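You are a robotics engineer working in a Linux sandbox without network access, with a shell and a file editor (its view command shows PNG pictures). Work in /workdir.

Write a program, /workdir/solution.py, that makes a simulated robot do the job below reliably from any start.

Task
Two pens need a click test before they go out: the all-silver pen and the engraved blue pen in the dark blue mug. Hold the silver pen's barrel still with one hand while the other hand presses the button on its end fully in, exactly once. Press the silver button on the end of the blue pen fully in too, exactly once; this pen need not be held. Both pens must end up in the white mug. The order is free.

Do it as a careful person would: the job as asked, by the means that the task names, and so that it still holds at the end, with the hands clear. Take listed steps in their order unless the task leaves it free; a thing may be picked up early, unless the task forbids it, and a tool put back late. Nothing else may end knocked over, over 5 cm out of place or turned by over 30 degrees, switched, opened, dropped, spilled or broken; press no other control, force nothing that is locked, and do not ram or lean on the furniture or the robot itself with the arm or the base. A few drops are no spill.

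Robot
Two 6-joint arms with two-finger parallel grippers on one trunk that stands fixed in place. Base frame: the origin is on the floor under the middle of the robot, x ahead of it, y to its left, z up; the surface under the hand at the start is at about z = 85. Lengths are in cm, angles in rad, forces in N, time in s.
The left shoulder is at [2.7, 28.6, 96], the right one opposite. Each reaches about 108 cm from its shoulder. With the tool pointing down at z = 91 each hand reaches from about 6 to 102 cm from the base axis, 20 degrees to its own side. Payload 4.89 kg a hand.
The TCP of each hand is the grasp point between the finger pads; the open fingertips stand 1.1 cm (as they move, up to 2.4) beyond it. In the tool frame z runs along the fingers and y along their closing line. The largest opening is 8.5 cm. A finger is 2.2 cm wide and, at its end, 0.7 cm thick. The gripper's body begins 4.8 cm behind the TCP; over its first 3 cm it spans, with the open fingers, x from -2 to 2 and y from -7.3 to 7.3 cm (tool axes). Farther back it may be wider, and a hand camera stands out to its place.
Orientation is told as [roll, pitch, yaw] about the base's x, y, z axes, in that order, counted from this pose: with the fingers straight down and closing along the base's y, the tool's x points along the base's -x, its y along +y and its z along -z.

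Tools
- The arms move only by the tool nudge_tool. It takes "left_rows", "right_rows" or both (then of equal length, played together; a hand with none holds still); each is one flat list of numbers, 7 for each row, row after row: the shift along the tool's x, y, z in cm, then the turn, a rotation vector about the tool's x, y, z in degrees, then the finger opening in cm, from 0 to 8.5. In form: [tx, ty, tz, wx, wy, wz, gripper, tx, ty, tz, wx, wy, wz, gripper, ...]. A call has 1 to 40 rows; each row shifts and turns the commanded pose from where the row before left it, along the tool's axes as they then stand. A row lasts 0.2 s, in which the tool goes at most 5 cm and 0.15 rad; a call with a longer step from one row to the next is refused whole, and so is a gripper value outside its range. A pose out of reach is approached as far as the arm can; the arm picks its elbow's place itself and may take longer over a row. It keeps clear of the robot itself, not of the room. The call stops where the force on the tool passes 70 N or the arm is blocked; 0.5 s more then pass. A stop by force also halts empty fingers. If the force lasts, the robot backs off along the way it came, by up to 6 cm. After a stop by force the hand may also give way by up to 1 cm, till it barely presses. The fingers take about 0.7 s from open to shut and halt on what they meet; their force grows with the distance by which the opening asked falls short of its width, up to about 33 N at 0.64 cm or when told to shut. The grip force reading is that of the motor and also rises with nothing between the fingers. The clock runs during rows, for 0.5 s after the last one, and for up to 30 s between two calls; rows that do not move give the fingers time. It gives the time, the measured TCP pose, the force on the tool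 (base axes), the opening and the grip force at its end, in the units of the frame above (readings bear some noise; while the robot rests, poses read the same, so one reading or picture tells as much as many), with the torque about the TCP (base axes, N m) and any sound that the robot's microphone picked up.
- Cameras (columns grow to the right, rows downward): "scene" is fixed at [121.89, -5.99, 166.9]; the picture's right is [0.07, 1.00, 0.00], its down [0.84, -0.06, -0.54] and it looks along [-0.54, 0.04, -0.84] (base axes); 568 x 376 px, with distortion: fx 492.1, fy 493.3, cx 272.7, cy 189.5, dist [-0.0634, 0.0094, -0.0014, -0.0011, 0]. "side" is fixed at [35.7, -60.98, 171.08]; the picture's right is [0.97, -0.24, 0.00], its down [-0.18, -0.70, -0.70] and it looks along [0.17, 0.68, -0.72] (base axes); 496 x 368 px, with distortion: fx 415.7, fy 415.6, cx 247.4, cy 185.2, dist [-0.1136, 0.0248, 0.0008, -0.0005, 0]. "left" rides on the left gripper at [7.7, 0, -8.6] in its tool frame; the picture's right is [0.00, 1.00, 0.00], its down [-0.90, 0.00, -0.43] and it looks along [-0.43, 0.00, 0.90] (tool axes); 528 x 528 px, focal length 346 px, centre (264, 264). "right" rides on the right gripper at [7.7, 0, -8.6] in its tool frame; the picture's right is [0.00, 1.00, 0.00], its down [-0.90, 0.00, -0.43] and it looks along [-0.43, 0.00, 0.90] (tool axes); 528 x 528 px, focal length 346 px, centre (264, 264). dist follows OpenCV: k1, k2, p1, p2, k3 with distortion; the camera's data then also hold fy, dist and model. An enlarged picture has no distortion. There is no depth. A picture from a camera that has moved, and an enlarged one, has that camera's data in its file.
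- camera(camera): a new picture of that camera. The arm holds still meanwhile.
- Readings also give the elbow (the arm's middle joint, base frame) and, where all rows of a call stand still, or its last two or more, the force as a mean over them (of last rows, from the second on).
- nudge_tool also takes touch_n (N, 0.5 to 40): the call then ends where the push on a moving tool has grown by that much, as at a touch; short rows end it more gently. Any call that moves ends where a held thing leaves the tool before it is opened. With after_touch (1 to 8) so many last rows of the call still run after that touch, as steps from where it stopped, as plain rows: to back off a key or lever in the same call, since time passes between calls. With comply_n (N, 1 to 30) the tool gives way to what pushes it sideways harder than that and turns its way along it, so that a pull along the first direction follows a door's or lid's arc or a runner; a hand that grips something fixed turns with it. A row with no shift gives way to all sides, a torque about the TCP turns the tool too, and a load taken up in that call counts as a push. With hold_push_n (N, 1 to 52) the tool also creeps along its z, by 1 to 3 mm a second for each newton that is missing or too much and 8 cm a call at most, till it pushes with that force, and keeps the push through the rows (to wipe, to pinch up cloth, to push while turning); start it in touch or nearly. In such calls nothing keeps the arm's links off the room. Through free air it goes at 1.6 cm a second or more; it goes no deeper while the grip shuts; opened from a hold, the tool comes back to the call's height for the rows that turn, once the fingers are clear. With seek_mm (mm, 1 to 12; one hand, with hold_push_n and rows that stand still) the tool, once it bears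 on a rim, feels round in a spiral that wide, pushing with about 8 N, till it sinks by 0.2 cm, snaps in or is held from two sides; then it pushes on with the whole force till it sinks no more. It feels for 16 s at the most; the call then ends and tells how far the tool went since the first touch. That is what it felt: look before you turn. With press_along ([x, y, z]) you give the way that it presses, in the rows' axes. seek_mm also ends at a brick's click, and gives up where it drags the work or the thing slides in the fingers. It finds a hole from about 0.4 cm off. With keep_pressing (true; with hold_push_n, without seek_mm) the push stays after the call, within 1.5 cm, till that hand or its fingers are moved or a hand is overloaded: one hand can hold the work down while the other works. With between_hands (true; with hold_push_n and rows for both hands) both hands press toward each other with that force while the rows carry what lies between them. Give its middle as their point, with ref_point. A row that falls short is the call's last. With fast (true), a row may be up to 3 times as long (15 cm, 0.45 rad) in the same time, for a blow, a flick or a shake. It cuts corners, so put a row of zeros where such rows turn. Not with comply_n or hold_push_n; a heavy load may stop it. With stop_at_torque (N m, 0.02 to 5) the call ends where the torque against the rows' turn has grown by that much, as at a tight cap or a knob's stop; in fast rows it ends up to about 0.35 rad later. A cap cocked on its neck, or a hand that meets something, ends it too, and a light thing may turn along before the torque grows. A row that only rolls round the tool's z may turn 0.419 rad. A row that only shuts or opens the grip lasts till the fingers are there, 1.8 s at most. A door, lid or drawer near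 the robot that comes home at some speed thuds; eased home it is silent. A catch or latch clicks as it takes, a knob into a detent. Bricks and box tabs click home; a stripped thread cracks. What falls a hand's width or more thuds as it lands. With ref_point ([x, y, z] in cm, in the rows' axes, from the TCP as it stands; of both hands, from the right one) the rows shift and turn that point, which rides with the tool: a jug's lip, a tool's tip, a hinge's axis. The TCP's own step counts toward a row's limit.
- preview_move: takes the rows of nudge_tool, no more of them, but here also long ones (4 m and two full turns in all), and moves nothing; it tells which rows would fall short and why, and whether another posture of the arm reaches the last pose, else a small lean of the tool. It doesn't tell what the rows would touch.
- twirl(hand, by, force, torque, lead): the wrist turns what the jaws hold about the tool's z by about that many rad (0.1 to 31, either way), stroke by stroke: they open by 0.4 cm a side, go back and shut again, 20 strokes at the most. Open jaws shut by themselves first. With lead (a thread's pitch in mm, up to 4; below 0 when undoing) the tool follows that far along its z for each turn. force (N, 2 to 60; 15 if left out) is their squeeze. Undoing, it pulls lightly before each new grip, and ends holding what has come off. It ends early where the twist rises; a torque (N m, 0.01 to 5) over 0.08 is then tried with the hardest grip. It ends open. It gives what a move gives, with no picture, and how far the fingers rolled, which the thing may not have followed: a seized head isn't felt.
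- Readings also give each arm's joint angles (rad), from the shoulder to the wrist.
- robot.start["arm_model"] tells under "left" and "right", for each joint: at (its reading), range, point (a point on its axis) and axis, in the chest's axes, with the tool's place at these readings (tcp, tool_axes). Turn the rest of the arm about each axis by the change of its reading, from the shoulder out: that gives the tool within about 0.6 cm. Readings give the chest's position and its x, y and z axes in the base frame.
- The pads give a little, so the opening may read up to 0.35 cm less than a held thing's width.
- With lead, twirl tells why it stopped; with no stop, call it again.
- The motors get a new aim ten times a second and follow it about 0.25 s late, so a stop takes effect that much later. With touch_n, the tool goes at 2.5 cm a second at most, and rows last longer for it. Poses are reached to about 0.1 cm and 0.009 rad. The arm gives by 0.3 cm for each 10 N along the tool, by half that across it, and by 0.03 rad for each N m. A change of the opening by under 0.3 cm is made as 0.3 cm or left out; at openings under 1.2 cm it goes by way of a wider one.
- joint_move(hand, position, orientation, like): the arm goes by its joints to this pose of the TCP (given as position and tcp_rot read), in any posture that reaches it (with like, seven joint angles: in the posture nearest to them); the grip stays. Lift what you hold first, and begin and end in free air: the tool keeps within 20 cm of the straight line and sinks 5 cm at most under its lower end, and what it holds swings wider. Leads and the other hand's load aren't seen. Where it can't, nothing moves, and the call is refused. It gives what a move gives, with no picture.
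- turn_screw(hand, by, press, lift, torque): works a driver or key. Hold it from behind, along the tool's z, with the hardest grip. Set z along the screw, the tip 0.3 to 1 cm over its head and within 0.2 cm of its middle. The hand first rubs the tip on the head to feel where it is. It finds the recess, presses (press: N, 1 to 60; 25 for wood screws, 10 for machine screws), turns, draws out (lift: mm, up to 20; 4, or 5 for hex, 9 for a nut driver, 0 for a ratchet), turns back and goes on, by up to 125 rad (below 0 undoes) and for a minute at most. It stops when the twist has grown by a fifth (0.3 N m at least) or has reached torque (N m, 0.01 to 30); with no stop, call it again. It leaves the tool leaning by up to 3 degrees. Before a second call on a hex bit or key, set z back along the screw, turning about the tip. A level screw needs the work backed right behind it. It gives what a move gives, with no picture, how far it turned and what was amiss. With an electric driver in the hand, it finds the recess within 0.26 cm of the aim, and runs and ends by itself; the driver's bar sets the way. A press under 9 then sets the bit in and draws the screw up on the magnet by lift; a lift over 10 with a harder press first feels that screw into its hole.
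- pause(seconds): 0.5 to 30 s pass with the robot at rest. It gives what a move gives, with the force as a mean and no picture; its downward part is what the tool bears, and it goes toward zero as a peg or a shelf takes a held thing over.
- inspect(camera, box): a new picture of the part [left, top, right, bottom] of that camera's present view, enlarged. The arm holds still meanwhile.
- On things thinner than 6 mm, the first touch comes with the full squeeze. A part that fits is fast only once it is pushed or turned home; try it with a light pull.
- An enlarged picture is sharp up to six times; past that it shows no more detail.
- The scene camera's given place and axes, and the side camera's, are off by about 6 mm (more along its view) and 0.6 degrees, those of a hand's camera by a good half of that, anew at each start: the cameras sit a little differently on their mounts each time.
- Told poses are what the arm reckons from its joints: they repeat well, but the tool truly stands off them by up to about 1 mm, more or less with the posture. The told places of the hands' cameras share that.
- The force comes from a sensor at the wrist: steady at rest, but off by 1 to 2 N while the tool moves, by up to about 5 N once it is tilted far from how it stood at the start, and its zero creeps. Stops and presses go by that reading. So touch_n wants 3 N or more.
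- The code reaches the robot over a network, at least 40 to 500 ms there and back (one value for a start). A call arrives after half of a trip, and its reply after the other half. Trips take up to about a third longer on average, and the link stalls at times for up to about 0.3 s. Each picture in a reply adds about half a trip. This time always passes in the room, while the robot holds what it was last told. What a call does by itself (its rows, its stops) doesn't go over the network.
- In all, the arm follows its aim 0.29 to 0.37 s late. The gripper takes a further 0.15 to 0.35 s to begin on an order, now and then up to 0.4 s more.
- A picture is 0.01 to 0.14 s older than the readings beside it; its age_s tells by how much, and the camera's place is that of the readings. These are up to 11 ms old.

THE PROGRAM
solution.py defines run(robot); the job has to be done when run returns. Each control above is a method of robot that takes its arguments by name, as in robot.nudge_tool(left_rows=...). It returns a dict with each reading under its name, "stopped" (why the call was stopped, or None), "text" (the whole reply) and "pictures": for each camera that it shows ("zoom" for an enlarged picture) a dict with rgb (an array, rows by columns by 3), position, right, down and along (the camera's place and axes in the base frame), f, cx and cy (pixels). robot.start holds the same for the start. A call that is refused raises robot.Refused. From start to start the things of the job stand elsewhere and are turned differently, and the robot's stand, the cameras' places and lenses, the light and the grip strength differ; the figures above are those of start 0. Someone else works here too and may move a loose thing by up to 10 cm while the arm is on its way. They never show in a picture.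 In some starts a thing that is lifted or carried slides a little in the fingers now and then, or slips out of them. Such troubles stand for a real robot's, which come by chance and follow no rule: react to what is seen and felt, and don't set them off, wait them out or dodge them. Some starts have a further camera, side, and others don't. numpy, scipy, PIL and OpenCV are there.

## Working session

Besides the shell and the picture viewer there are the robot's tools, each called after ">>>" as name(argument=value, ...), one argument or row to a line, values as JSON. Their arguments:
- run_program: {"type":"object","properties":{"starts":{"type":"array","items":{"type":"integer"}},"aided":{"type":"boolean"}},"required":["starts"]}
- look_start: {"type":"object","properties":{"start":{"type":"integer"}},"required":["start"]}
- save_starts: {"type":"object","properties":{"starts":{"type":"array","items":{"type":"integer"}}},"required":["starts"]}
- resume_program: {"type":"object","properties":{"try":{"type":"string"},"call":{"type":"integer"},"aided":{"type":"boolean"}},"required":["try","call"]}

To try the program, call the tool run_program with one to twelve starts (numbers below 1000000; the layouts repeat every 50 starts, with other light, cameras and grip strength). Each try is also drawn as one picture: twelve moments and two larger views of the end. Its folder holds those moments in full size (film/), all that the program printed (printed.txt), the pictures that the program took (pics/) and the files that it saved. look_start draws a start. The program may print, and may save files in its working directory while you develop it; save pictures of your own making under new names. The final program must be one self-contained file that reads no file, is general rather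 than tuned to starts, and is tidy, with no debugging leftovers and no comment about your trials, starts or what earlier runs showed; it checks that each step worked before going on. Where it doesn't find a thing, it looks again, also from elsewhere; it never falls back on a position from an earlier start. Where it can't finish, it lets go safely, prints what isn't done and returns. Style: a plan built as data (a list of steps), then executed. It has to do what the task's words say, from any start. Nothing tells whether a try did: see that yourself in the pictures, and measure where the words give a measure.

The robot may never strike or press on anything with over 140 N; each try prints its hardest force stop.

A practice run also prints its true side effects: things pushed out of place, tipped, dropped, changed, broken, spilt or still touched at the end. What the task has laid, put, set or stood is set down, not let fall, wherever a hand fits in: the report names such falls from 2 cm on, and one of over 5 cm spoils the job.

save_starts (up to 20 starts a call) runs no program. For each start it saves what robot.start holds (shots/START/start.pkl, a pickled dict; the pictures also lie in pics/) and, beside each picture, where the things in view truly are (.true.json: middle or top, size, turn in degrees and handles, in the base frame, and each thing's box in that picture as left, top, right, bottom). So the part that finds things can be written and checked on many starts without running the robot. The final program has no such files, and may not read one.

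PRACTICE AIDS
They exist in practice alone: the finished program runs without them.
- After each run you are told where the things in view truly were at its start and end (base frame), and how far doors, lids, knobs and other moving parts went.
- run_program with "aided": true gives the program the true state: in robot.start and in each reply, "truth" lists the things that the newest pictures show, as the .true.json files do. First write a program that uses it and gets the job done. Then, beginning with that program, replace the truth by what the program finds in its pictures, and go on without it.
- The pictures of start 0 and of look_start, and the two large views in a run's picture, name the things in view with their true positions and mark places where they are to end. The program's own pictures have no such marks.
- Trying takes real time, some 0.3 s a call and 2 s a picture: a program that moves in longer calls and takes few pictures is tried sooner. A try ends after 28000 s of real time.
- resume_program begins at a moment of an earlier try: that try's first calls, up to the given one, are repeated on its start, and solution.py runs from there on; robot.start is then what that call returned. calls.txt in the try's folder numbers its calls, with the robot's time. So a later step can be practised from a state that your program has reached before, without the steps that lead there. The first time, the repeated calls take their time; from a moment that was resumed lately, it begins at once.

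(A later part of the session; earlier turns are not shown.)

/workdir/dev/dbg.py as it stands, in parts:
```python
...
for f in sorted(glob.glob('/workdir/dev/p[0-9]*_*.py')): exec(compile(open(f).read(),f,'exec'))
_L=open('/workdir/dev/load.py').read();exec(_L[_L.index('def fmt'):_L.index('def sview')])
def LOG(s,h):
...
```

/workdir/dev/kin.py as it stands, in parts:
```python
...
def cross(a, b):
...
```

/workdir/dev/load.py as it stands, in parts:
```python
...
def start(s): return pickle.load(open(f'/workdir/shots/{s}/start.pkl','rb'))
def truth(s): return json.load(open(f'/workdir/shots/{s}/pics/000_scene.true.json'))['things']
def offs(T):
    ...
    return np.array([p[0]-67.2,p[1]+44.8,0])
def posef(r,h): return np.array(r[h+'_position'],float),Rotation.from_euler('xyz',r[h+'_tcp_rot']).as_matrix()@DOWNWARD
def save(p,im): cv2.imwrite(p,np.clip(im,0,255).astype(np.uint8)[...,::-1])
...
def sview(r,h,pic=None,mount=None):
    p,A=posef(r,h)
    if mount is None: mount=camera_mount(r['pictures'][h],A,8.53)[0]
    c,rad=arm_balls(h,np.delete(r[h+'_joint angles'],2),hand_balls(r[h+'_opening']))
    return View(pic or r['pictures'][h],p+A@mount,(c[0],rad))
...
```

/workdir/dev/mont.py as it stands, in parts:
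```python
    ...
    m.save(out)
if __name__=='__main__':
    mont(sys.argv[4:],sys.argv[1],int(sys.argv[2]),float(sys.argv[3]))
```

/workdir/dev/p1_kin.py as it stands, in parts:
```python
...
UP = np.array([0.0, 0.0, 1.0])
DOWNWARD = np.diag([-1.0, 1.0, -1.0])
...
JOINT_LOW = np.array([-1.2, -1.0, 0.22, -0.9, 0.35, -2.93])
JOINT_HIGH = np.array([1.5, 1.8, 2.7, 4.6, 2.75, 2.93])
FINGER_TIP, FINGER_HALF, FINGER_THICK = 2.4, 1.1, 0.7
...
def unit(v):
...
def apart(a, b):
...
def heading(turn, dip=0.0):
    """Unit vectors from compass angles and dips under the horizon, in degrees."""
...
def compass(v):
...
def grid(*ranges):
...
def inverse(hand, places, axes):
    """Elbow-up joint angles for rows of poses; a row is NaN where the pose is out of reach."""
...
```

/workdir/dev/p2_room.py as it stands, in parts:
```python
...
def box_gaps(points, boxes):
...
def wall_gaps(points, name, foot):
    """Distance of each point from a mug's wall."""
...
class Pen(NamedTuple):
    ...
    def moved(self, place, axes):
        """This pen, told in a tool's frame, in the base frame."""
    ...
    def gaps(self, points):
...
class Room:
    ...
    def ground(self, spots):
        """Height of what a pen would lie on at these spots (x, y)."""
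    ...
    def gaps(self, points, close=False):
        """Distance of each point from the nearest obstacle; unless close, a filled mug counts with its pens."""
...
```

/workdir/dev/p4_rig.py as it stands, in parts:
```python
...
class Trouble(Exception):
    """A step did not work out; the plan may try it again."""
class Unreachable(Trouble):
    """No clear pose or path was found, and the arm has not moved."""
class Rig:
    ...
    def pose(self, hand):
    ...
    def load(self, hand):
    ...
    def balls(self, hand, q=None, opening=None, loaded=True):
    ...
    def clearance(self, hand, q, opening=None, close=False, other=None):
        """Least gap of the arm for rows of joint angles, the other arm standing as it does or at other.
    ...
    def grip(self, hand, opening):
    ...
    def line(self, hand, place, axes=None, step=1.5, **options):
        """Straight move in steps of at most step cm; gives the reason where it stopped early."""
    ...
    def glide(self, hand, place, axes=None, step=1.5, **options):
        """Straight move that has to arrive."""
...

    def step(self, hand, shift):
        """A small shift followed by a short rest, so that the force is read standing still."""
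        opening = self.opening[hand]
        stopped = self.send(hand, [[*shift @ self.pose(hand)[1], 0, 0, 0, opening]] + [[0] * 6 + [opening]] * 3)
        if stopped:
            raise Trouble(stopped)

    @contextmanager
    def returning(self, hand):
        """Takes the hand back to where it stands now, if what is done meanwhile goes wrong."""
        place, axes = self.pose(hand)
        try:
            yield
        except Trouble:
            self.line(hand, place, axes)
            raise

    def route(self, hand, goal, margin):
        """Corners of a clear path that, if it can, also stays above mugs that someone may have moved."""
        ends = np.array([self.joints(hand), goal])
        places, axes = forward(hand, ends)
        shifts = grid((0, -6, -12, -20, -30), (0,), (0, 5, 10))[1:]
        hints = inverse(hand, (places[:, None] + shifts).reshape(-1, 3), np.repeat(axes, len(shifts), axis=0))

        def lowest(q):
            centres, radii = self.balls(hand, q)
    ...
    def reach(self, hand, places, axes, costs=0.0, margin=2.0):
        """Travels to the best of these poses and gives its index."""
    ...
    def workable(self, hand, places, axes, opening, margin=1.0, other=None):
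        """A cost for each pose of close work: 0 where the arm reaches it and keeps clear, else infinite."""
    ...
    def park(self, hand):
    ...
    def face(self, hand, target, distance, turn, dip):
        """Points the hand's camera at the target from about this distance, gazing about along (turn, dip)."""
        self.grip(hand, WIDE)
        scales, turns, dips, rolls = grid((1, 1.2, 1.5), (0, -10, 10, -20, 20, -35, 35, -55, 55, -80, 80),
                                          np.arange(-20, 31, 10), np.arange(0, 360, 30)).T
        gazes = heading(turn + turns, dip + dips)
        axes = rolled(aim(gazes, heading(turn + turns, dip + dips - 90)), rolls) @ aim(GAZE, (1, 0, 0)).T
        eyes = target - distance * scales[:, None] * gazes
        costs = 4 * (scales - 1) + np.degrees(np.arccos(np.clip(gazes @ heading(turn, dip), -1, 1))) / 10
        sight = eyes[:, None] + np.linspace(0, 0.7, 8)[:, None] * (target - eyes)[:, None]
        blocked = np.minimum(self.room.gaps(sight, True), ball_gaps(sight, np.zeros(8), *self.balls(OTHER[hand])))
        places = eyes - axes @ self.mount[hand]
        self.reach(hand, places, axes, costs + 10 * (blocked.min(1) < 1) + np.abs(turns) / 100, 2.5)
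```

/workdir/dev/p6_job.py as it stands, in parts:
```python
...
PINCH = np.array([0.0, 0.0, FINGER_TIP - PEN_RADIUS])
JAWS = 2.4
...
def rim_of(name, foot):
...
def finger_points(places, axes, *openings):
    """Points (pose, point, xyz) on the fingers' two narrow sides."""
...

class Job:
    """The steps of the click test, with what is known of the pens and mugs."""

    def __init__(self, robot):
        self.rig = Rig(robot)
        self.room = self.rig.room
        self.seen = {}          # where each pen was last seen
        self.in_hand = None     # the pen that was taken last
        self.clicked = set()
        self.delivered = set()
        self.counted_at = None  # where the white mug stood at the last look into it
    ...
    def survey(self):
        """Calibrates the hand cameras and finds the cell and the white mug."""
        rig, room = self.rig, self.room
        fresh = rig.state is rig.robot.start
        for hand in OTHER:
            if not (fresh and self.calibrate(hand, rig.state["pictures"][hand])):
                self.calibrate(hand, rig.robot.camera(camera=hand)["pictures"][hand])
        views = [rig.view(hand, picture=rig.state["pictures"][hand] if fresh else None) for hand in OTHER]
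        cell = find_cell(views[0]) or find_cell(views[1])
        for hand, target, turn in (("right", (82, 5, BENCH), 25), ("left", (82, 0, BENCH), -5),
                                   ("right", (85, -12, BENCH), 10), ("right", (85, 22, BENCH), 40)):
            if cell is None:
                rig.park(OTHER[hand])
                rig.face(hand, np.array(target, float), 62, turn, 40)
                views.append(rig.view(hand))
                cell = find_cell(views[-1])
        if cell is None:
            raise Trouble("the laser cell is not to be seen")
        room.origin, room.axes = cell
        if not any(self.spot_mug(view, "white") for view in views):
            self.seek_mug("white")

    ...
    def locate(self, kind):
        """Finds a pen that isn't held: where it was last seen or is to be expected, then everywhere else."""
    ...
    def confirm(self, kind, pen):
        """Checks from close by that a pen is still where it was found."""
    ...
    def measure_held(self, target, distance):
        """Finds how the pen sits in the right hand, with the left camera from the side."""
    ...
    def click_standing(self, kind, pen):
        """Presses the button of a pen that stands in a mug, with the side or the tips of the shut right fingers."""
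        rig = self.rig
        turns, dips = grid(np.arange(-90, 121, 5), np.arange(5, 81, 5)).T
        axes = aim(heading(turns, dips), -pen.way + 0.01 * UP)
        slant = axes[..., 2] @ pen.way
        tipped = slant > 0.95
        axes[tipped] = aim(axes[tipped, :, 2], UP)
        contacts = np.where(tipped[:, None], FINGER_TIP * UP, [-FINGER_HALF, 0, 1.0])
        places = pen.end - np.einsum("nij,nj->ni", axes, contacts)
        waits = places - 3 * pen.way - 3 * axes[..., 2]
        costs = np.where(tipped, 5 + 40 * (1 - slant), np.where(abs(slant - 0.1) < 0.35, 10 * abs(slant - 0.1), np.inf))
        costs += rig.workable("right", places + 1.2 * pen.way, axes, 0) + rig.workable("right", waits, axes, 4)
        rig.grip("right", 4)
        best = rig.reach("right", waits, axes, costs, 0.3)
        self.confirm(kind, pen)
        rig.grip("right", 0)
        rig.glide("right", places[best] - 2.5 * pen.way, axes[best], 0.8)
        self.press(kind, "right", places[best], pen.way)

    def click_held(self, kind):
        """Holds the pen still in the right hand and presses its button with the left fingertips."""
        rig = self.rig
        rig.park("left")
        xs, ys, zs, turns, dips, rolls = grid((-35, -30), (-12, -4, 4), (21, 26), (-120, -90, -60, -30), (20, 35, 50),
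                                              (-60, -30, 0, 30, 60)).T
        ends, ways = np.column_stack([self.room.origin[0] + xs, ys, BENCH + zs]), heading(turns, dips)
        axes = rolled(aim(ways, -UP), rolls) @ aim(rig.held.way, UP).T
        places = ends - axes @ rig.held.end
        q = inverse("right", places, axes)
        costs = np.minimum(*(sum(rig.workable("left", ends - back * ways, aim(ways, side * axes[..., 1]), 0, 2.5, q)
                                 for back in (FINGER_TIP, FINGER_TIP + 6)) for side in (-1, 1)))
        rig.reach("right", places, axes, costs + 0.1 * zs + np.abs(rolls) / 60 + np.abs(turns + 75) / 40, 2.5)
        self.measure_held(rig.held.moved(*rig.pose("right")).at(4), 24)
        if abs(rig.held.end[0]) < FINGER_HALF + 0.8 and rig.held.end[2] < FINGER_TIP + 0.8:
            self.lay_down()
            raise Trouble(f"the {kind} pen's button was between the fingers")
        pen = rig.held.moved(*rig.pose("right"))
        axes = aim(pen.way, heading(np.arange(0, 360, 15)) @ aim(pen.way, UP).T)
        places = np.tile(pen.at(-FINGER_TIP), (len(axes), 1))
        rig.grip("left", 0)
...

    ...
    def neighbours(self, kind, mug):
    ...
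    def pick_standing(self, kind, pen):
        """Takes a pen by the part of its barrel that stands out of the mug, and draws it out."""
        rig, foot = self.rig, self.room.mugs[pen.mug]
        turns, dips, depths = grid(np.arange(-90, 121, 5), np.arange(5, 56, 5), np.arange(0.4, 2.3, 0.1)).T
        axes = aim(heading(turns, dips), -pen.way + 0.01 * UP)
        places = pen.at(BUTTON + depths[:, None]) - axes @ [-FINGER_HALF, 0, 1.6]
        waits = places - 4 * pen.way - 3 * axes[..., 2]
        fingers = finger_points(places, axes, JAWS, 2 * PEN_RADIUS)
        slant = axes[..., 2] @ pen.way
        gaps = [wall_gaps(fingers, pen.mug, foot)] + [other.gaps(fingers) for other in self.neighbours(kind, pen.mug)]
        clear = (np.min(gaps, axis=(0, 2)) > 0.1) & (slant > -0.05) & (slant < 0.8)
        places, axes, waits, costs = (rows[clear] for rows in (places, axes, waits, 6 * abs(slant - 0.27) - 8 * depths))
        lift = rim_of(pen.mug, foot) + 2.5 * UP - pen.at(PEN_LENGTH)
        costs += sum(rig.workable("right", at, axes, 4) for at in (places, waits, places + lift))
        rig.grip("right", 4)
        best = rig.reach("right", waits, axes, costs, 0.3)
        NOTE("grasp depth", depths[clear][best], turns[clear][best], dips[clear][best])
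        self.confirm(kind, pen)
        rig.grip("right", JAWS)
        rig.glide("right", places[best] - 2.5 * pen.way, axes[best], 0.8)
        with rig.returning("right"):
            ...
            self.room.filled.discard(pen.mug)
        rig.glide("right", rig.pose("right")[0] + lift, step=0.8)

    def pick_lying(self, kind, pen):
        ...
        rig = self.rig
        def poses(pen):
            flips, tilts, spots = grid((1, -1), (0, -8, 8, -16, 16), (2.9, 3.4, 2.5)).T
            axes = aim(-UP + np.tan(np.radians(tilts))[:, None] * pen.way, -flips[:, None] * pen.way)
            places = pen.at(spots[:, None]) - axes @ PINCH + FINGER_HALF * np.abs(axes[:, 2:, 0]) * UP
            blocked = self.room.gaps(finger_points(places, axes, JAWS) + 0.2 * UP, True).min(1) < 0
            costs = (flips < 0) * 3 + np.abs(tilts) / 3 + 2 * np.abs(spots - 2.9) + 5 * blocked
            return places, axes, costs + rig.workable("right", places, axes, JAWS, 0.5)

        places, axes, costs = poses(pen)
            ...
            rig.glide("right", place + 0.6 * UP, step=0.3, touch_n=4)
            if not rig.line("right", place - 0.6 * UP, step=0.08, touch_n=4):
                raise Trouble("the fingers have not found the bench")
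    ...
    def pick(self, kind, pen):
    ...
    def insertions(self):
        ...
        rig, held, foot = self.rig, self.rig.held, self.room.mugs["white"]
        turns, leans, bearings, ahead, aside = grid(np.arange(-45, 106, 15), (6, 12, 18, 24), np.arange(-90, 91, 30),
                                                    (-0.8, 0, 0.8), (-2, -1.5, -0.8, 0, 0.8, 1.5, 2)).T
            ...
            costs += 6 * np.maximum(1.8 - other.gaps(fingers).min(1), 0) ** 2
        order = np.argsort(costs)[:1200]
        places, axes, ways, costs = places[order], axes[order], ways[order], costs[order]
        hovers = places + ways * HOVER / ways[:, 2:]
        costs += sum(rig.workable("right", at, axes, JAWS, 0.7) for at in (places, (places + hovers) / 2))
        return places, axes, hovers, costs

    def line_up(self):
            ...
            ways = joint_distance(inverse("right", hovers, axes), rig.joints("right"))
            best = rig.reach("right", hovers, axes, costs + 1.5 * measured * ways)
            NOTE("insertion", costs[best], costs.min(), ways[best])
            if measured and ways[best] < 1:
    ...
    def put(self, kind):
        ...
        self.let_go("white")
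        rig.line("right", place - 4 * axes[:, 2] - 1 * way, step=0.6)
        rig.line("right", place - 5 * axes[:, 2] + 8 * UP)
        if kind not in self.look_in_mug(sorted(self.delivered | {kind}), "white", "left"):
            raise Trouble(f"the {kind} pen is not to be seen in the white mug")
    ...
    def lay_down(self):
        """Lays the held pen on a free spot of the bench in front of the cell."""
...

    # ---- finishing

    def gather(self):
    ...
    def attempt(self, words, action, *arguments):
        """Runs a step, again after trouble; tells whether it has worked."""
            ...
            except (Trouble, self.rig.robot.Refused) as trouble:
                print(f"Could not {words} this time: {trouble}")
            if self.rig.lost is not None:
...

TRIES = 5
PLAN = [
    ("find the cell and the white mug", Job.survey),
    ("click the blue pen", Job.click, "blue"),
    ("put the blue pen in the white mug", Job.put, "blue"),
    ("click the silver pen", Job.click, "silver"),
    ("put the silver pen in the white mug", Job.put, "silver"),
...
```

```bash
cd /workdir/dev; python - <<'EOF'
s=open('p6_job.py').read()
s=s.replace('''        costs += sum(rig.workable("right", at, axes, JAWS, 0.7) for at in (places, (places + hovers) / 2))
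''','''        for at in (places, (places + hovers) / 2, *retreat(places, axes)):
            costs += rig.workable("right", at, axes, JAWS, 0.7)
''',1)
s=s.replace('''        rig.line("right", place - 4 * axes[:, 2] - 1 * way, step=0.6)
        rig.line("right", place - 5 * axes[:, 2] + 8 * UP)
''','''        for at in retreat(place, axes):
            rig.glide("right", at, step=0.7)
''',1)
s=s.replace('''

class Job:''','''

def retreat(places, axes):
    """Where the hand goes after it has let go of a pen in a mug: back, then up."""
    return places - 4 * axes[..., 2] + UP, places - 4.5 * axes[..., 2] + 8 * UP


class Job:''',1)
open('p6_job.py','w').write(s)
EOF
sed -i 's/JOINT_HIGH = np.array(\[1.5, 1.8, 2.7,/JOINT_HIGH = np.array([1.5, 1.8, 2.65,/' p1_kin.py
cat > mock.py <<'EOF'
# planning-only mock: no pictures, the truth is handed to the program
exec(open('/workdir/dev/load.py').read())
import io,contextlib
def NOTE(*a): pass
def LOG(*a): pass
def TRUTH(*a): pass
S0=start(0)
class Fake:
    class Refused(Exception): pass
    def __init__(s,world):
        s.start=dict(S0);s.state={k:v for k,v in S0.items() if k!='pictures'};s.state.update(text='',stopped=None);s.w=world;s.bad=[];s.rows=0;s.job=None
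    def nudge_tool(s,touch_n=None,**k):
        (key,flat),=k.items();h=key.split('_')[0];st=dict(s.state);p,A=posef(st,h);st['text']='';st['stopped']=None
        for r in np.reshape(flat,(-1,7)):
            if np.linalg.norm(r[:3])>5 or np.linalg.norm(r[3:6])>8.59: raise s.Refused('long row')
            p=p+A@r[:3];A=A@Rotation.from_rotvec(np.radians(r[3:6])).as_matrix();s.rows+=1
            q=inverse(h,p,A)[0]
            if np.isnan(q[0]): s.bad.append((h,p.round(1)))
            else: st[h+'_joint angles']=list(np.insert(q,2,0))
            if touch_n and p[2]+A[2,2]*FINGER_TIP-FINGER_HALF*abs(A[2,0])<s.job.room.ground(p[None,:2])[0]: st['stopped']='touch';break
        st[h+'_position']=list(p);st[h+'_tcp_rot']=list(Rotation.from_matrix(A@DOWNWARD.T).as_euler('xyz'));st[h+'_opening']=max(r[6],.95)
        s.state=st;return st
Rig.view=lambda *a,**k:None
W={}
def spot(self,view,name,near=None): self.room.mugs[name]=W['mugs'][name];return True
Job.spot_mug=spot
def refine_mug(v,n,f): return f
def mug_stays(*a): return True
def find_standing(views,kinds,name,mugs): return {k:W['pens'][k] for k in kinds if W['pens'][k].mug==name}
def find_lying(view,kind,room,mid,rad):
    p=W['pens'][kind];return p if p.mug is None and apart(p.at(7),mid)<rad else None
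def find_held(views,pen,*a): return pen
Job.confirm=lambda s,k,p:p
_press=Job.press
def press(s,kind,hand,place,way):
    s.rig.line(hand,place+1.0*way);s.rig.line(hand,place-4*way);s.clicked.add(kind)
Job.press=press
def standing(name,foot,turn,chord=0):
    m=MUGS[name];tip=foot+m.bottom*UP-(m.inner-(.6 if name=='blue' else .2))*heading(turn+chord);rim=foot+m.height*UP+(m.inner-.56)*heading(turn)
    w=unit(tip-rim);return Pen(tip-PEN_LENGTH*w,w,name)
_lg=Job.let_go
def let_go(s,mug=None):
    _lg(s,mug);p=s.seen[s.in_hand]
    W['pens'][s.in_hand]=standing('white',W['mugs']['white'],W.get('lean',compass(-p.way))) if mug else p
Job.let_go=let_go
def trial(off=(0,0),white=(-36,-30),blue=(10.4,-8.6),turn=-58,silver=(-8.3,-26.7,0),bluepen=None,lean=None,plan=None):
    o=np.array([84.6+off[0],13.6+off[1],BENCH]);W.clear()
    if lean is not None: W['lean']=lean
    W['mugs']=dict(white=o+[*white,0],blue=o+[*blue,0])
    f=Fake(W);j=f.job=Job(f);j.room.origin=o;j.room.mugs['white']=W['mugs']['white']
    def lying(x,y,t):
        w=heading(t);e=o+[x,y,0];e[2]=j.room.ground((e+7*w)[None,:2])[0]+.5;return Pen(e,w)
    W['pens']=dict(blue=standing('blue',W['mugs']['blue'],turn) if bluepen is None else lying(*bluepen),silver=lying(*silver))
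    b=io.StringIO();t=time.process_time();ok=True
    global TRIES;TRIES=2
    with contextlib.redirect_stdout(b):
        for st in (plan or PLAN[1:]):
            if not j.attempt(*st): ok=False;break
    msg=b.getvalue().replace('Could not ','').replace(' this time','').split('\n')
    return ok,msg[:1][0],len(f.bad),f.bad[:1],f.rows,round(time.process_time()-t),j
if __name__=='__main__':
    print(trial()[:-1])
EOF
python mock.py
```

```text
(True, '', 0, [], 1055, 7)
```

```bash
cd /workdir/dev; cat > m1.py <<'EOF'
exec(open('mock.py').read().split("if __name__")[0])
from multiprocessing import Pool
def one(i):
    g=np.random.default_rng(i)
    k=dict(off=g.choice([-10,-5,0,5],2),white=(g.uniform(-45,-23),g.uniform(-60,5)),lean=g.uniform(-60,150))
    try: r=trial(**k)[:-1]
    except Exception as e: r=('EXC',repr(e),1)
    return i,{a:np.round(b).tolist() for a,b in k.items()},r
if __name__=='__main__':
    P=[]
    for s in range(40):
        T=truth(s);o=offs(T);m=[t for t in T if t['name']=='mug' and t['centre'][0]<75]
        if m: P.append([*o[:2],*(np.array(m[0]['centre'])-o-[84.6,13.6,0])[:2],*m[0]['centre'][:2]])
    P=np.array(P);print(len(P),P.min(0).round(),P.max(0).round())
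    with Pool(2) as p:
        R=p.map(one,range(100),1)
    for i,k,r in R:
        if r[0] is not True or r[1] or r[2]: print(i,k,r)
    print(sum(r[0] is True for _,_,r in R))
EOF
time python m1.py
```

```text
40 [-10. -10. -45. -45.  32. -41.] [  5.   5. -25. -13.  64.   5.]
7 {'off': [5, 0], 'white': [-25.0, -10.0], 'lean': -13.0} (False, 'put the blue pen in the white mug: no clear pose for the right arm', 0, [], 330, 2)
10 {'off': [5, 5], 'white': [-40.0, -6.0], 'lean': -29.0} (False, 'put the blue pen in the white mug: no clear pose for the right arm', 0, [], 331, 2)
13 {'off': [5, 5], 'white': [-26.0, -7.0], 'lean': -5.0} (False, 'put the blue pen in the white mug: no clear pose for the right arm', 0, [], 331, 1)
14 {'off': [-10, 5], 'white': [-37.0, -14.0], 'lean': 121.0} (True, '', 1, [('left', array([ 35.9,   6.1, 103. ]))], 1043, 8)
28 {'off': [0, 5], 'white': [-26.0, -10.0], 'lean': -53.0} (False, 'put the blue pen in the white mug: no clear pose for the right arm', 0, [], 331, 2)
30 {'off': [-10, -10], 'white': [-36.0, -54.0], 'lean': 64.0} (True, 'put the blue pen in the white mug: no clear way for the left arm', 0, [], 1084, 69)
35 {'off': [-10, -5], 'white': [-35.0, 1.0], 'lean': 139.0} (True, '', 1, [('left', array([ 35.9,   6.1, 103. ]))], 982, 7)
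50 {'off': [5, 5], 'white': [-27.0, -24.0], 'lean': 144.0} (False, 'put the blue pen in the white mug: no clear pose for the right arm', 4, [('right', array([102.6,   4.6, 100.8]))], 330, 2)
55 {'off': [5, 5], 'white': [-26.0, -46.0], 'lean': -12.0} (False, 'put the blue pen in the white mug: no clear pose for the right arm', 0, [], 331, 1)
57 {'off': [-10, 0], 'white': [-35.0, -5.0], 'lean': 11.0} (True, '', 1, [('left', array([ 35.9,   6.1, 103. ]))], 979, 7)
60 {'off': [-10, -5], 'white': [-44.0, -56.0], 'lean': 148.0} (False, 'put the blue pen in the white mug: no clear pose for the left arm', 0, [], 371, 8)
66 {'off': [5, 5], 'white': [-30.0, -55.0], 'lean': 71.0} (False, 'put the blue pen in the white mug: no clear pose for the right arm', 0, [], 331, 2)
69 {'off': [-10, 0], 'white': [-33.0, -4.0], 'lean': 94.0} (True, '', 1, [('left', array([ 35.9,   6.1, 103. ]))], 979, 7)
72 {'off': [5, 5], 'white': [-45.0, -45.0], 'lean': -36.0} (False, 'put the blue pen in the white mug: no clear pose for the right arm', 0, [], 332, 2)
74 {'off': [-10, 5], 'white': [-34.0, -16.0], 'lean': 81.0} (True, '', 1, [('left', array([ 35.9,   6.1, 103. ]))], 1002, 8)
76 {'off': [0, 5], 'white': [-23.0, -16.0], 'lean': 91.0} (False, 'put the blue pen in the white mug: no clear pose for the right arm', 0, [], 331, 2)
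81 {'off': [-10, -5], 'white': [-40.0, -1.0], 'lean': 68.0} (True, '', 1, [('left', array([ 35.9,   6.1, 103. ]))], 979, 7)
84 {'off': [0, 0], 'white': [-25.0, -11.0], 'lean': 126.0} (False, 'put the blue pen in the white mug: no clear pose for the right arm', 0, [], 331, 2)
89 {'off': [5, 0], 'white': [-28.0, -12.0], 'lean': -56.0} (False, 'put the blue pen in the white mug: no clear pose for the right arm', 0, [], 329, 1)
91 {'off': [0, -5], 'white': [-25.0, -7.0], 'lean': 1.0} (False, 'put the blue pen in the white mug: no clear pose for the right arm', 0, [], 333, 2)
93 {'off': [5, 5], 'white': [-33.0, -30.0], 'lean': 31.0} (False, 'put the blue pen in the white mug: no clear pose for the right arm', 0, [], 331, 2)
98 {'off': [-5, 5], 'white': [-26.0, -55.0], 'lean': 1.0} (False, 'put the blue pen in the white mug: no clear pose for the right arm', 0, [], 303, 2)
85
real	8m37.379s
user	16m43.776s
sys	0m18.103s
```

```bash
cd /workdir/dev; cat > m2.py <<'EOF'
exec(open('mock.py').read().split("if __name__")[0])
from collections import Counter
print(Counter(tuple(offs(truth(s))[:2].round().tolist()) for s in range(40)))
import traceback
_T=Trouble.__init__
def ti(s,*a):
    _T(s,*a);print([f.name+':'+str(f.lineno) for f in traceback.extract_stack()[-5:-1]],file=sys.stderr)
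Trouble.__init__=ti
for k in (dict(off=(5,5)),dict(off=(0,5),white=(-23,-16)),dict(off=(0,0),white=(-25,-11)),dict(off=(-5,5),white=(-26,-55)),dict(off=(-10,-5),white=(-44,-56))):
    r=trial(**k);print(k,r[:-1])
EOF
python m2.py
```

```text
Counter({(0.0, -5.0): 10, (0.0, 0.0): 7, (5.0, -5.0): 7, (5.0, -10.0): 4, (0.0, -10.0): 3, (5.0, 0.0): 3, (-10.0, 5.0): 2, (-5.0, -5.0): 2, (-5.0, -10.0): 1, (-5.0, 0.0): 1})
{'off': (5, 5)} (False, 'put the blue pen in the white mug: no clear pose for the right arm', 0, [], 331, 2)
{'off': (0, 5), 'white': (-23, -16)} (False, 'put the blue pen in the white mug: no clear pose for the right arm', 0, [], 331, 2)
{'off': (0, 0), 'white': (-25, -11)} (False, 'put the blue pen in the white mug: no clear pose for the right arm', 0, [], 331, 2)
{'off': (-5, 5), 'white': (-26, -55)} (False, 'put the blue pen in the white mug: no clear pose for the right arm', 0, [], 303, 2)
{'off': (-10, -5), 'white': (-44, -56)} (False, 'put the blue pen in the white mug: no clear pose for the left arm', 0, [], 371, 8)['pick:354', 'pick_standing:310', 'reach:180', 'choose:176']
['pick:354', 'pick_standing:310', 'reach:180', 'choose:176']
['pick:354', 'pick_standing:310', 'reach:180', 'choose:176']
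['pick:354', 'pick_standing:310', 'reach:180', 'choose:176']
['pick:354', 'pick_standing:310', 'reach:180', 'choose:176']
['pick:354', 'pick_standing:310', 'reach:180', 'choose:176']
['put:411', 'line_up:389', 'reach:180', 'choose:176']
['put:411', 'line_up:389', 'reach:180', 'choose:176']
['measure_held:185', 'face:233', 'reach:180', 'choose:176']
['measure_held:185', 'face:233', 'reach:180', 'choose:176']
```

```bash
cd /workdir/dev; cat > m3.py <<'EOF'
exec(open('mock.py').read().split("if __name__")[0])
def maps(**k):
    r=trial(plan=PLAN[1:2],**k);j=r[-1];rig=j.rig;pen=W['pens']['blue'];foot=W['mugs']['blue'];print(k,r[:2],fmt(pen))
    T=np.arange(-40,81,5)
    print('   ',' '.join(f'{t:3d}' for t in T))
    for dip in range(5,66,5):
        row=[]
        for t in T:
            depths=np.arange(.2,2,.1);axes=np.array([aim(heading(t,dip),-pen.way)]*len(depths))
            places=pen.at(BUTTON+depths[:,None])-axes@[-FINGER_HALF,0,1.6]
            ok=wall_gaps(finger_points(places,axes,JAWS,1),'blue',foot).min(1)>.1
            sl=axes[0,:,2]@pen.way
            if not ok.any(): row.append('  w');continue
            i=np.flatnonzero(ok).max();p=places[i];A=axes[i];lift=rim_of('blue',foot)+2.5*UP-pen.at(PEN_LENGTH)
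            s=f'{depths[i]*10:3.0f}'
            for name,at in (('p',p),('a',p-4*pen.way-3*A[:,2]),('l',p+lift)):
                q=inverse('right',at,A)
                if np.isnan(q[0,0]): s='  '+name.upper();break
                if rig.clearance('right',q,4,True)[0]<1:
                    c,rr=rig.balls('right',q,4);g=j.room.gaps(c[0,:-4],True)-rr[:-4];s=f'{name}{g.argmin():02d}';break
            if not -.05<sl<.8 : s='  s'
            row.append(s)
        print(f'{dip:3d}',' '.join(row))
maps(off=(0,0));maps(off=(0,0),white=(-25,-11));maps(off=(5,5));maps(off=(5,0))
EOF
python m3.py
```

```text
{'off': (0, 0)} (True, '') Pen([97.24, 1.42, 97.22],[-0.28, 0.449, -0.849],blue)
    -40 -35 -30 -25 -20 -15 -10  -5   0   5  10  15  20  25  30  35  40  45  50  55  60  65  70  75  80
  5   s   s   s   s   s   s   s   s   s   s   s   s p19 p19 p17 p17 p17 p17 p17 p17 p17 p17   P   P   P
 10   s   s   s   s   s   s   s   s   s   s p19 p19 p19 p19 p17 p17 p17 p17 p17 p17 p17 p17   P   P   P
 15   s   s   s   s   s   s   s   s   s p19 p19 p19 p19 p17 p17 p17 p17 p17 p17 p17 p17   P   P   w   w
 20   s   s   s   s   s   s   5 p32 p32 p32 p32 p32 p32 p17 p17 p17 p17 p17 p17 p17   P   P   P   w   w
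 25   s   s   s p21   5   5   4   4   4   3   3   3   3   3   3 p17   2   2 a17   P   P   P   P   w   w
 30   P   P   P p21   L l21 l21 l21 l21 l21 l21 l21 l21 l21 l21 l21 l21 l21 l21   P   P   P   P p17   w
 35   P   P   P   L   L l21 l21 l21 l21 l21 l21 l21 l21   w   w   w   w   w   w   w   w   w   w   w   w
 40   P   P   P   P   L   L l21 l21 l21 l21   w   w   w   w   w   w   w   w   w   w   w   w   w   w   w
 45   P   P   P   P   P   L   L   L   w   w   w   w   w   w   w   w   w   w   w   w   w   w   w   w   w
 50   P   P   P   P   P   w   w   w   w   w   w   w   w   w   w   w   w   w   w   w   w   w   w   w   w
 55   w   w   w   w   w   w   w   w   w   w   w   w   w   w   w   w   w   w   w   w   w   w   w   w   w
 60   w   w   w   w   w   w   w   w   w   w   w   w   w   w   w   w   w   w   w   w   w   w   w   w   w
 65   w   w   w   w   w   w   w   w   w   w   w   w   w   w   w   w   w   w   w   w   w   w   w   w   w
{'off': (0, 0), 'white': (-25, -11)} (True, '') Pen([97.24, 1.42, 97.22],[-0.28, 0.449, -0.849],blue)
    -40 -35 -30 -25 -20 -15 -10  -5   0   5  10  15  20  25  30  35  40  45  50  55  60  65  70  75  80
  5   s   s   s   s   s   s   s   s   s   s   s   s p19 p19 p17 p17 p17 p17 p17 p17 p17 p17   P   P   P
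 10   s   s   s   s   s   s   s   s   s   s p19 p19 p19 p19 p17 p17 p17 p17 p17 p17 p17 p17   P   P   P
 15   s   s   s   s   s   s   s   s   s p19 p19 p19 p19 p17 p17 p17 p17 p17 p17 p17 p17   P   P   w   w
 20   s   s   s   s   s   s p19 p19 p19 p19 p19 p19 p32 p17 p17 p17 p17 p17 p17 p17   P   P   P   w   w
 25   s   s   s p21 p19 p19 p19 p19 p19 p19 p19   3   3   3   3 p17   2   2 a17   P   P   P   P   w   w
 30   P   P   P p21   L l21 l21 l21 l21 l21 l21 l21 l21 l21 l21 l21 l21 l21 l21   P   P   P   P p17   w
 35   P   P   P   L   L l21 l21 l21 l21 l21 l21 l21 l21   w   w   w   w   w   w   w   w   w   w   w   w
 40   P   P   P   P   L   L l21 l21 l21 l21   w   w   w   w   w   w   w   w   w   w   w   w   w   w   w
 45   P   P   P   P   P   L   L   L   w   w   w   w   w   w   w   w   w   w   w   w   w   w   w   w   w
 50   P   P   P   P   P   w   w   w   w   w   w   w   w   w   w   w   w   w   w   w   w   w   w   w   w
 55   w   w   w   w   w   w   w   w   w   w   w   w   w   w   w   w   w   w   w   w   w   w   w   w   w
 60   w   w   w   w   w   w   w   w   w   w   w   w   w   w   w   w   w   w   w   w   w   w   w   w   w
 65   w   w   w   w   w   w   w   w   w   w   w   w   w   w   w   w   w   w   w   w   w   w   w   w   w
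{'off': (5, 5)} (True, '') Pen([102.24, 6.42, 97.22],[-0.28, 0.449, -0.849],blue)
    -40 -35 -30 -25 -20 -15 -10  -5   0   5  10  15  20  25  30  35  40  45  50  55  60  65  70  75  80
  5   s   s   s   s   s   s   s   s   s   s   s   s p19 p19 p19 p17   P   P   P   P   P   P   P   P   P
 10   s   s   s   s   s   s   s   s   s   s p19 p19 p19 p19 p17 p17 p17   P   P   P   P   P   P   P   P
 15   s   s   s   s   s   s   s   s   s   P p19 p19 p19 p17 p17 p17 p17 p17   P   P   P   P   P   w   w
 20   s   s   s   s   s   s   P   P   P p32 p32 p32 p32 p17 p17 p17 p17 p17 p17   P   P   P   P   w   w
 25   s   s   s   P   P   P   P   P   P   L   L   L   3   3   3 p17 p17   L a17   P   P   P   P   w   w
 30   P   P   P   P   P   P   P   P   P   P   L   L   L   L   L   L   L   L   P   P   P   P   P   P   w
 35   P   P   P   P   P   P   P   P   P   P   P   L   L   w   w   w   w   w   w   w   w   w   w   w   w
 40   P   P   P   P   P   P   P   P   P   P   w   w   w   w   w   w   w   w   w   w   w   w   w   w   w
 45   P   P   P   P   P   P   P   P   w   w   w   w   w   w   w   w   w   w   w   w   w   w   w   w   w
 50   P   P   P   P   P   w   w   w   w   w   w   w   w   w   w   w   w   w   w   w   w   w   w   w   w
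 55   w   w   w   w   w   w   w   w   w   w   w   w   w   w   w   w   w   w   w   w   w   w   w   w   w
 60   w   w   w   w   w   w   w   w   w   w   w   w   w   w   w   w   w   w   w   w   w   w   w   w   w
 65   w   w   w   w   w   w   w   w   w   w   w   w   w   w   w   w   w   w   w   w   w   w   w   w   w
{'off': (5, 0)} (True, '') Pen([102.24, 1.42, 97.22],[-0.28, 0.449, -0.849],blue)
    -40 -35 -30 -25 -20 -15 -10  -5   0   5  10  15  20  25  30  35  40  45  50  55  60  65  70  75  80
  5   s   s   s   s   s   s   s   s   s   s   s   s p19 p19 p17 p17 p17 p17   P   P   P   P   P   P   P
 10   s   s   s   s   s   s   s   s   s   s p19 p19 p19 p19 p17 p17 p17 p17 p17   P   P   P   P   P   P
 15   s   s   s   s   s   s   s   s   s p19 p19 p19 p19 p17 p17 p17 p17 p17 p17 p17   P   P   P   w   w
 20   s   s   s   s   s   s   P p32 p32 p32 p32 p32 p32 p17 p17 p17 p17 p17 p17 p17   P   P   P   w   w
 25   s   s   s   P   P   P   P   L   4   3   3   3   3   3   3   2   2   2 a17   P   P   P   P   w   w
 30   P   P   P   P   P   P   P   L   L l21 l21 l21 l21 l21 l21 l21 l21   L   L   P   P   P   P   P   w
 35   P   P   P   P   P   P   P   L   L   L   L l21 l21   w   w   w   w   w   w   w   w   w   w   w   w
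 40   P   P   P   P   P   P   P   P   L   L   w   w   w   w   w   w   w   w   w   w   w   w   w   w   w
 45   P   P   P   P   P   P   P   P   w   w   w   w   w   w   w   w   w   w   w   w   w   w   w   w   w
 50   P   P   P   P   P   w   w   w   w   w   w   w   w   w   w   w   w   w   w   w   w   w   w   w   w
 55   w   w   w   w   w   w   w   w   w   w   w   w   w   w   w   w   w   w   w   w   w   w   w   w   w
 60   w   w   w   w   w   w   w   w   w   w   w   w   w   w   w   w   w   w   w   w   w   w   w   w   w
 65   w   w   w   w   w   w   w   w   w   w   w   w   w   w   w   w   w   w   w   w   w   w   w   w   w
```

```bash
cd /workdir/dev; python - <<'EOF'
s=open('p6_job.py').read()
a=s.index("        rig, foot = self.rig, self.room.mugs[pen.mug]\n");b=s.index("        self.confirm(kind, pen)\n        rig.grip(\"right\", JAWS)\n        rig.glide(\"right\", places[best] - 2.5")
s=s[:a]+'''        rig, foot = self.rig, self.room.mugs[pen.mug]
        turns, dips, depths = grid(np.arange(-90, 121, 5), np.arange(5, 61, 2.5), np.arange(0.25, 2.3, 0.1)).T
        axes = aim(heading(turns, dips), -pen.way + 0.01 * UP)
        places = pen.at(BUTTON + depths[:, None]) - axes @ [-FINGER_HALF, 0, 1.6]
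        fingers = finger_points(places, axes, JAWS, 2 * PEN_RADIUS)
        slant = axes[..., 2] @ pen.way
        gaps = [wall_gaps(fingers, pen.mug, foot)] + [other.gaps(fingers) for other in self.neighbours(kind, pen.mug)]
        clear = np.flatnonzero((np.min(gaps, axis=(0, 2)) > 0.1) & (slant > -0.05) & (slant < 0.8))
        some, pitches = np.repeat(clear, 3), np.resize([0, 0.17, 0.35], 3 * len(clear))
        places, axes, costs = places[some], axes[some], (6 * abs(slant - 0.27) - 8 * depths)[some] + 2 * pitches
        waits = places - 3 * pen.way - 3 * axes[..., 2]
        out_axes = axes @ Rotation.from_rotvec(pitches[:, None] * [0, 1, 0]).as_matrix()
        outs = rim_of(pen.mug, foot) + 2.5 * UP + np.einsum("nij,nkj,nk->ni", out_axes, axes, places - pen.at(PEN_LENGTH))
        costs += sum(rig.workable("right", *poses, 4) for poses in ((places, axes), (waits, axes), (outs, out_axes)))
        rig.grip("right", 4)
        best = rig.reach("right", waits, axes, costs, 0.3)
        NOTE("grasp depth", depths[some][best], turns[some][best], dips[some][best], pitches[best])
'''+s[b:]
s=s.replace('''        rig.glide("right", rig.pose("right")[0] + lift, step=0.8)
''','''        rig.glide("right", outs[best], out_axes[best], 0.8)
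''',1)
s=s.replace("grid(np.arange(-45, 106, 15), (6, 12, 18, 24)","grid(np.arange(-90, 106, 15), (6, 12, 18, 24)")
open('p6_job.py','w').write(s)
s=open('p4_rig.py').read()
s=s.replace("grid((1, 1.2, 1.5), (0, -10","grid((1, 1.2, 1.5, 1.9), (0, -10")
open('p4_rig.py','w').write(s)
s=open('mock.py').read()
s=s.replace("(.6 if name=='blue' else .2)","(W.get('slack',1.1) if name=='blue' else .2)")
open('mock.py','w').write(s)
EOF
cat > m4.py <<'EOF'
exec(open('mock.py').read().split("if __name__")[0])
from multiprocessing import Pool
OFFS=[(0,-5)]*3+[(0,0),(0,0),(5,-5),(5,-5),(5,-10),(0,-10),(5,0),(-10,5),(-5,-5)]
def take(j,kind):
    j.pick(kind,j.locate(kind));j.rig.park('left');j.rig.park('right')
def one(a):
    mode,i=a;g=np.random.default_rng(i);k=dict(off=OFFS[g.integers(len(OFFS))],white=(g.uniform(-45,-25),g.uniform(-45,-13)))
    if mode=='lean': k.update(turn=g.uniform(-180,180));plan=[PLAN[1],('take',take,'blue')]
    if mode=='moved':
        while True:
            b=np.array([10.4,-8.6])+g.uniform(3,10)*heading(g.uniform(0,360))[:2]
            if box_gaps(np.array([*b,0.5]),FURNITURE[1:])>4: break
        k.update(blue=b);plan=[PLAN[1],('take',take,'blue')]
    if mode=='lying':
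        while True:
            m=np.array([g.uniform(-45,15),g.uniform(-50,8),.5]);t=g.uniform(-180,180);pts=m+np.arange(-7,7.1)[:,None]*heading(t)
            if box_gaps(pts,FURNITURE[1:]).min()>.5 and apart(pts[:,:2],k['white']).min()>5 and apart(pts[:,:2],(10.4,-8.6)).min()>4.5 and pts[:,0].min()>-50: break
        k.update(silver=(*pts[0,:2],t));plan=[('take',lambda j,kind:(j.room.mugs.update(W['mugs']),j.seen.update({kind:W['pens'][kind]}),take(j,kind)),'silver')]
    try: r=trial(plan=plan,**k)[:-1]
    except Exception as e: r=('EXC',repr(e),1)
    return i,{a:np.round(b).tolist() for a,b in k.items()},r
if __name__=='__main__':
    for mode in sys.argv[2:]:
        with Pool(2) as p: R=p.map(one,[(mode,i) for i in range(int(sys.argv[1]))],1)
        for i,k,r in R:
            if r[0] is not True or r[1] or r[2]>1: print(i,k,r[:3])
        print(mode,sum(r[0] is True for _,_,r in R))
EOF
time python m4.py 40 lean moved lying
```

```text
3 {'off': [5, 0], 'white': [-40.0, -19.0], 'turn': 30.0} (False, 'click the blue pen: no clear pose for the right arm', 0)
22 {'off': [5, 0], 'white': [-41.0, -42.0], 'turn': 55.0} (True, '', 15)
24 {'off': [0, 0], 'white': [-37.0, -27.0], 'turn': 2.0} (False, 'take: no clear pose for the right arm', 8)
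31 {'off': [5, -5], 'white': [-44.0, -23.0], 'turn': -10.0} (True, '', 12)
lean 38
moved 40
3 {'off': [5, 0], 'white': [-40.0, -19.0], 'silver': [-45.0, -28.0, 6.0]} (False, 'take: no clear pose for the right arm', 0)
4 {'off': [0, -10], 'white': [-35.0, -14.0], 'silver': [14.0, -23.0, -99.0]} (False, 'take: no clear pose for the right arm', 0)
8 {'off': [0, -10], 'white': [-25.0, -35.0], 'silver': [-31.0, -45.0, 113.0]} (False, 'take: no clear pose for the right arm', 0)
10 {'off': [5, 0], 'white': [-41.0, -18.0], 'silver': [9.0, 4.0, -58.0]} (False, 'take: no clear pose for the right arm', 0)
20 {'off': [-10, 5], 'white': [-36.0, -41.0], 'silver': [-41.0, 1.0, 70.0]} (False, 'take: no clear pose for the right arm', 0)
21 {'off': [0, 0], 'white': [-33.0, -22.0], 'silver': [-33.0, -14.0, 173.0]} (False, 'take: no clear pose for the right arm', 0)
30 {'off': [0, -5], 'white': [-36.0, -42.0], 'silver': [-31.0, -39.0, -36.0]} (False, 'take: no clear pose for the right arm', 0)
31 {'off': [5, -5], 'white': [-44.0, -23.0], 'silver': [-35.0, -41.0, 172.0]} (False, 'take: no clear pose for the right arm', 0)
33 {'off': [-10, 5], 'white': [-34.0, -16.0], 'silver': [-31.0, -29.0, -174.0]} (False, 'take: no clear pose for the right arm', 0)
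35 {'off': [0, -5], 'white': [-36.0, -15.0], 'silver': [21.0, -29.0, -180.0]} (False, 'take: no clear pose for the right arm', 0)
36 {'off': [0, 0], 'white': [-37.0, -16.0], 'silver': [-42.0, -27.0, -33.0]} (False, 'take: no clear pose for the right arm', 0)
lying 29
real	4m39.391s
user	8m50.087s
sys	0m16.449s
```

```bash
cd /workdir/dev; python - <<'EOF'
s=open('p6_job.py').read()
s=s.replace("(slant > -0.05) & (slant < 0.8))","(slant > -0.4) & (slant < 0.8))",1)
s=s.replace('''            flips, tilts, spots = grid((1, -1), (0, -8, 8, -16, 16), (2.9, 3.4, 2.5)).T
            axes = aim(-UP + np.tan(np.radians(tilts))[:, None] * pen.way, -flips[:, None] * pen.way)
            places = pen.at(spots[:, None]) - axes @ PINCH + FINGER_HALF * np.abs(axes[:, 2:, 0]) * UP
            blocked = self.room.gaps(finger_points(places, axes, JAWS) + 0.2 * UP, True).min(1) < 0
            costs = (flips < 0) * 3 + np.abs(tilts) / 3 + 2 * np.abs(spots - 2.9) + 5 * blocked
            return places, axes, costs + rig.workable("right", places, axes, JAWS, 0.5)
''','''            flips, tilts, rolls, spots = grid((1, -1), np.arange(-40, 41, 8), (0, -8, 8),
                                              (2.5, 2.9, 3.4, 4.5, 6, 7.5, 9, 10.5)).T
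            leans = np.tan(np.radians([tilts, rolls])).T @ [pen.way, np.cross(UP, pen.way)]
            axes = aim(leans - UP, -flips[:, None] * pen.way)
            corners = np.sign(axes[:, 2:, 0]) * (abs(tilts) > 20)[:, None] * [-0.8, 0, 0]
            places = pen.at(spots[:, None]) - np.einsum("nij,nj->ni", axes, PINCH + corners)
            places[:, 2] += pen.end[2] - PEN_RADIUS - finger_points(places, axes, JAWS)[..., 2].min(1)
            blocked = self.room.gaps(finger_points(places, axes, JAWS) + 0.2 * UP, True).min(1) < 0
            costs = 3 * (flips < 0) + abs(tilts) / 3 + abs(rolls) / 2 + 2 * abs(spots - 2.9) + 8 * blocked
            return places, axes, costs + rig.workable("right", places, axes, JAWS, 0.5)
''',1)
s=s.replace('rig.line("right", place - 0.6 * UP, step=0.08, touch_n=4)','rig.line("right", place - 1.1 * UP, step=0.08, touch_n=4)')
s=s.replace('''        order = np.argsort(costs)[:1200]
''','''        order = np.argsort(np.where(walls > 0.2, costs, np.inf))[:min(1500, (walls > 0.2).sum())]
''',1)
s=s.replace('''            best = rig.reach("right", hovers, axes, costs + 1.5 * measured * ways)
''','''            with self.else_regrasp():
                best = rig.reach("right", hovers, axes, costs + 1.5 * measured * ways)
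''',1)
s=s.replace('''        rig.reach("right", places, axes, costs + 0.1 * zs + np.abs(rolls) / 60 + np.abs(turns + 75) / 40, 2.5)
        self.measure_held(rig.held.moved(*rig.pose("right")).at(4), 24)
        if abs(rig.held.end[0]) < FINGER_HALF + 0.8 and rig.held.end[2] < FINGER_TIP + 0.8:
            self.lay_down()
            raise Trouble(f"the {kind} pen's button was between the fingers")
''','''        with self.else_regrasp():
            rig.reach("right", places, axes, costs + 0.1 * zs + abs(rolls) / 60 + abs(turns + 75) / 40, 2.5)
            self.measure_held(rig.held.moved(*rig.pose("right")).at(4), 24)
            if abs(rig.held.end[0]) < FINGER_HALF + 0.8 and rig.held.end[2] < FINGER_TIP + 0.8:
                raise Unreachable(f"the {kind} pen's button is between the fingers")
''',1)
s=s.replace('''    # ---- finishing
''','''    @contextmanager
    def else_regrasp(self):
        """Lays the pen down, to be taken anew, where the present hold on it does not serve."""
        try:
            yield
        except Unreachable:
            self.lay_down()
            raise

    # ---- finishing
''',1)
s=s.replace("TRIES = 5","TRIES = 6")
open('p6_job.py','w').write(s)
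s=open('m4.py').read()
s=s.replace("""plan=[('take',lambda j,kind:(j.room.mugs.update(W['mugs']),j.seen.update({kind:W['pens'][kind]}),take(j,kind)),'silver')]""","""plan=[('know',lambda j,kind:(j.room.mugs.update(W['mugs']),j.seen.update({kind:W['pens'][kind]})),'silver'),PLAN[3],PLAN[4]]""")
s=s.replace("plan=[PLAN[1],('take',take,'blue')]","plan=PLAN[1:3]")
open('m4.py','w').write(s)
s=open('mock.py').read()
s=s.replace("TRIES=2","TRIES=3").replace("return ok,msg[:1][0]","return ok,' | '.join(m[-45:] for m in dict.fromkeys(msg) if m)")
open('mock.py','w').write(s)
EOF
time python m4.py 40 lean lying
```

```text
3 {'off': [5, 0], 'white': [-40.0, -19.0], 'turn': 30.0} (False, 'the blue pen: no clear pose for the right arm', 0)
22 {'off': [5, 0], 'white': [-41.0, -42.0], 'turn': 55.0} (True, '', 15)
24 {'off': [0, 0], 'white': [-37.0, -27.0], 'turn': 2.0} (False, 'he white mug: no clear pose for the right arm', 8)
29 {'off': [-5, -5], 'white': [-35.0, -28.0], 'turn': -85.0} (True, '', 20)
31 {'off': [5, -5], 'white': [-44.0, -23.0], 'turn': -10.0} (True, '', 12)
lean 38
1 {'off': [5, -5], 'white': [-26.0, -40.0], 'silver': [6.0, -29.0, -28.0]} (True, 'e silver pen: no clear pose for the right arm', 0)
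3 {'off': [5, 0], 'white': [-40.0, -19.0], 'silver': [-45.0, -28.0, 6.0]} (False, 'e silver pen: no clear pose for the right arm', 0)
8 {'off': [0, -10], 'white': [-25.0, -35.0], 'silver': [-31.0, -45.0, 113.0]} (False, 'e silver pen: no clear pose for the right arm', 0)
10 {'off': [5, 0], 'white': [-41.0, -18.0], 'silver': [9.0, 4.0, -58.0]} (False, 'e silver pen: no clear pose for the right arm', 0)
20 {'off': [-10, 5], 'white': [-36.0, -41.0], 'silver': [-41.0, 1.0, 70.0]} (True, 'e silver pen: no clear pose for the right arm', 0)
21 {'off': [0, 0], 'white': [-33.0, -22.0], 'silver': [-33.0, -14.0, 173.0]} (True, 'he white mug: no clear pose for the right arm', 0)
22 {'off': [5, 0], 'white': [-41.0, -42.0], 'silver': [8.0, -21.0, -143.0]} (True, 'he white mug: no clear pose for the right arm', 0)
30 {'off': [0, -5], 'white': [-36.0, -42.0], 'silver': [-31.0, -39.0, -36.0]} (True, 'he white mug: no clear pose for the right arm', 0)
35 {'off': [0, -5], 'white': [-36.0, -15.0], 'silver': [21.0, -29.0, -180.0]} (True, 'he white mug: no clear pose for the right arm', 0)
36 {'off': [0, 0], 'white': [-37.0, -16.0], 'silver': [-42.0, -27.0, -33.0]} (True, 'he white mug: no clear pose for the right arm', 0)
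lying 37
real	3m56.822s
user	7m20.570s
sys	0m14.581s
```

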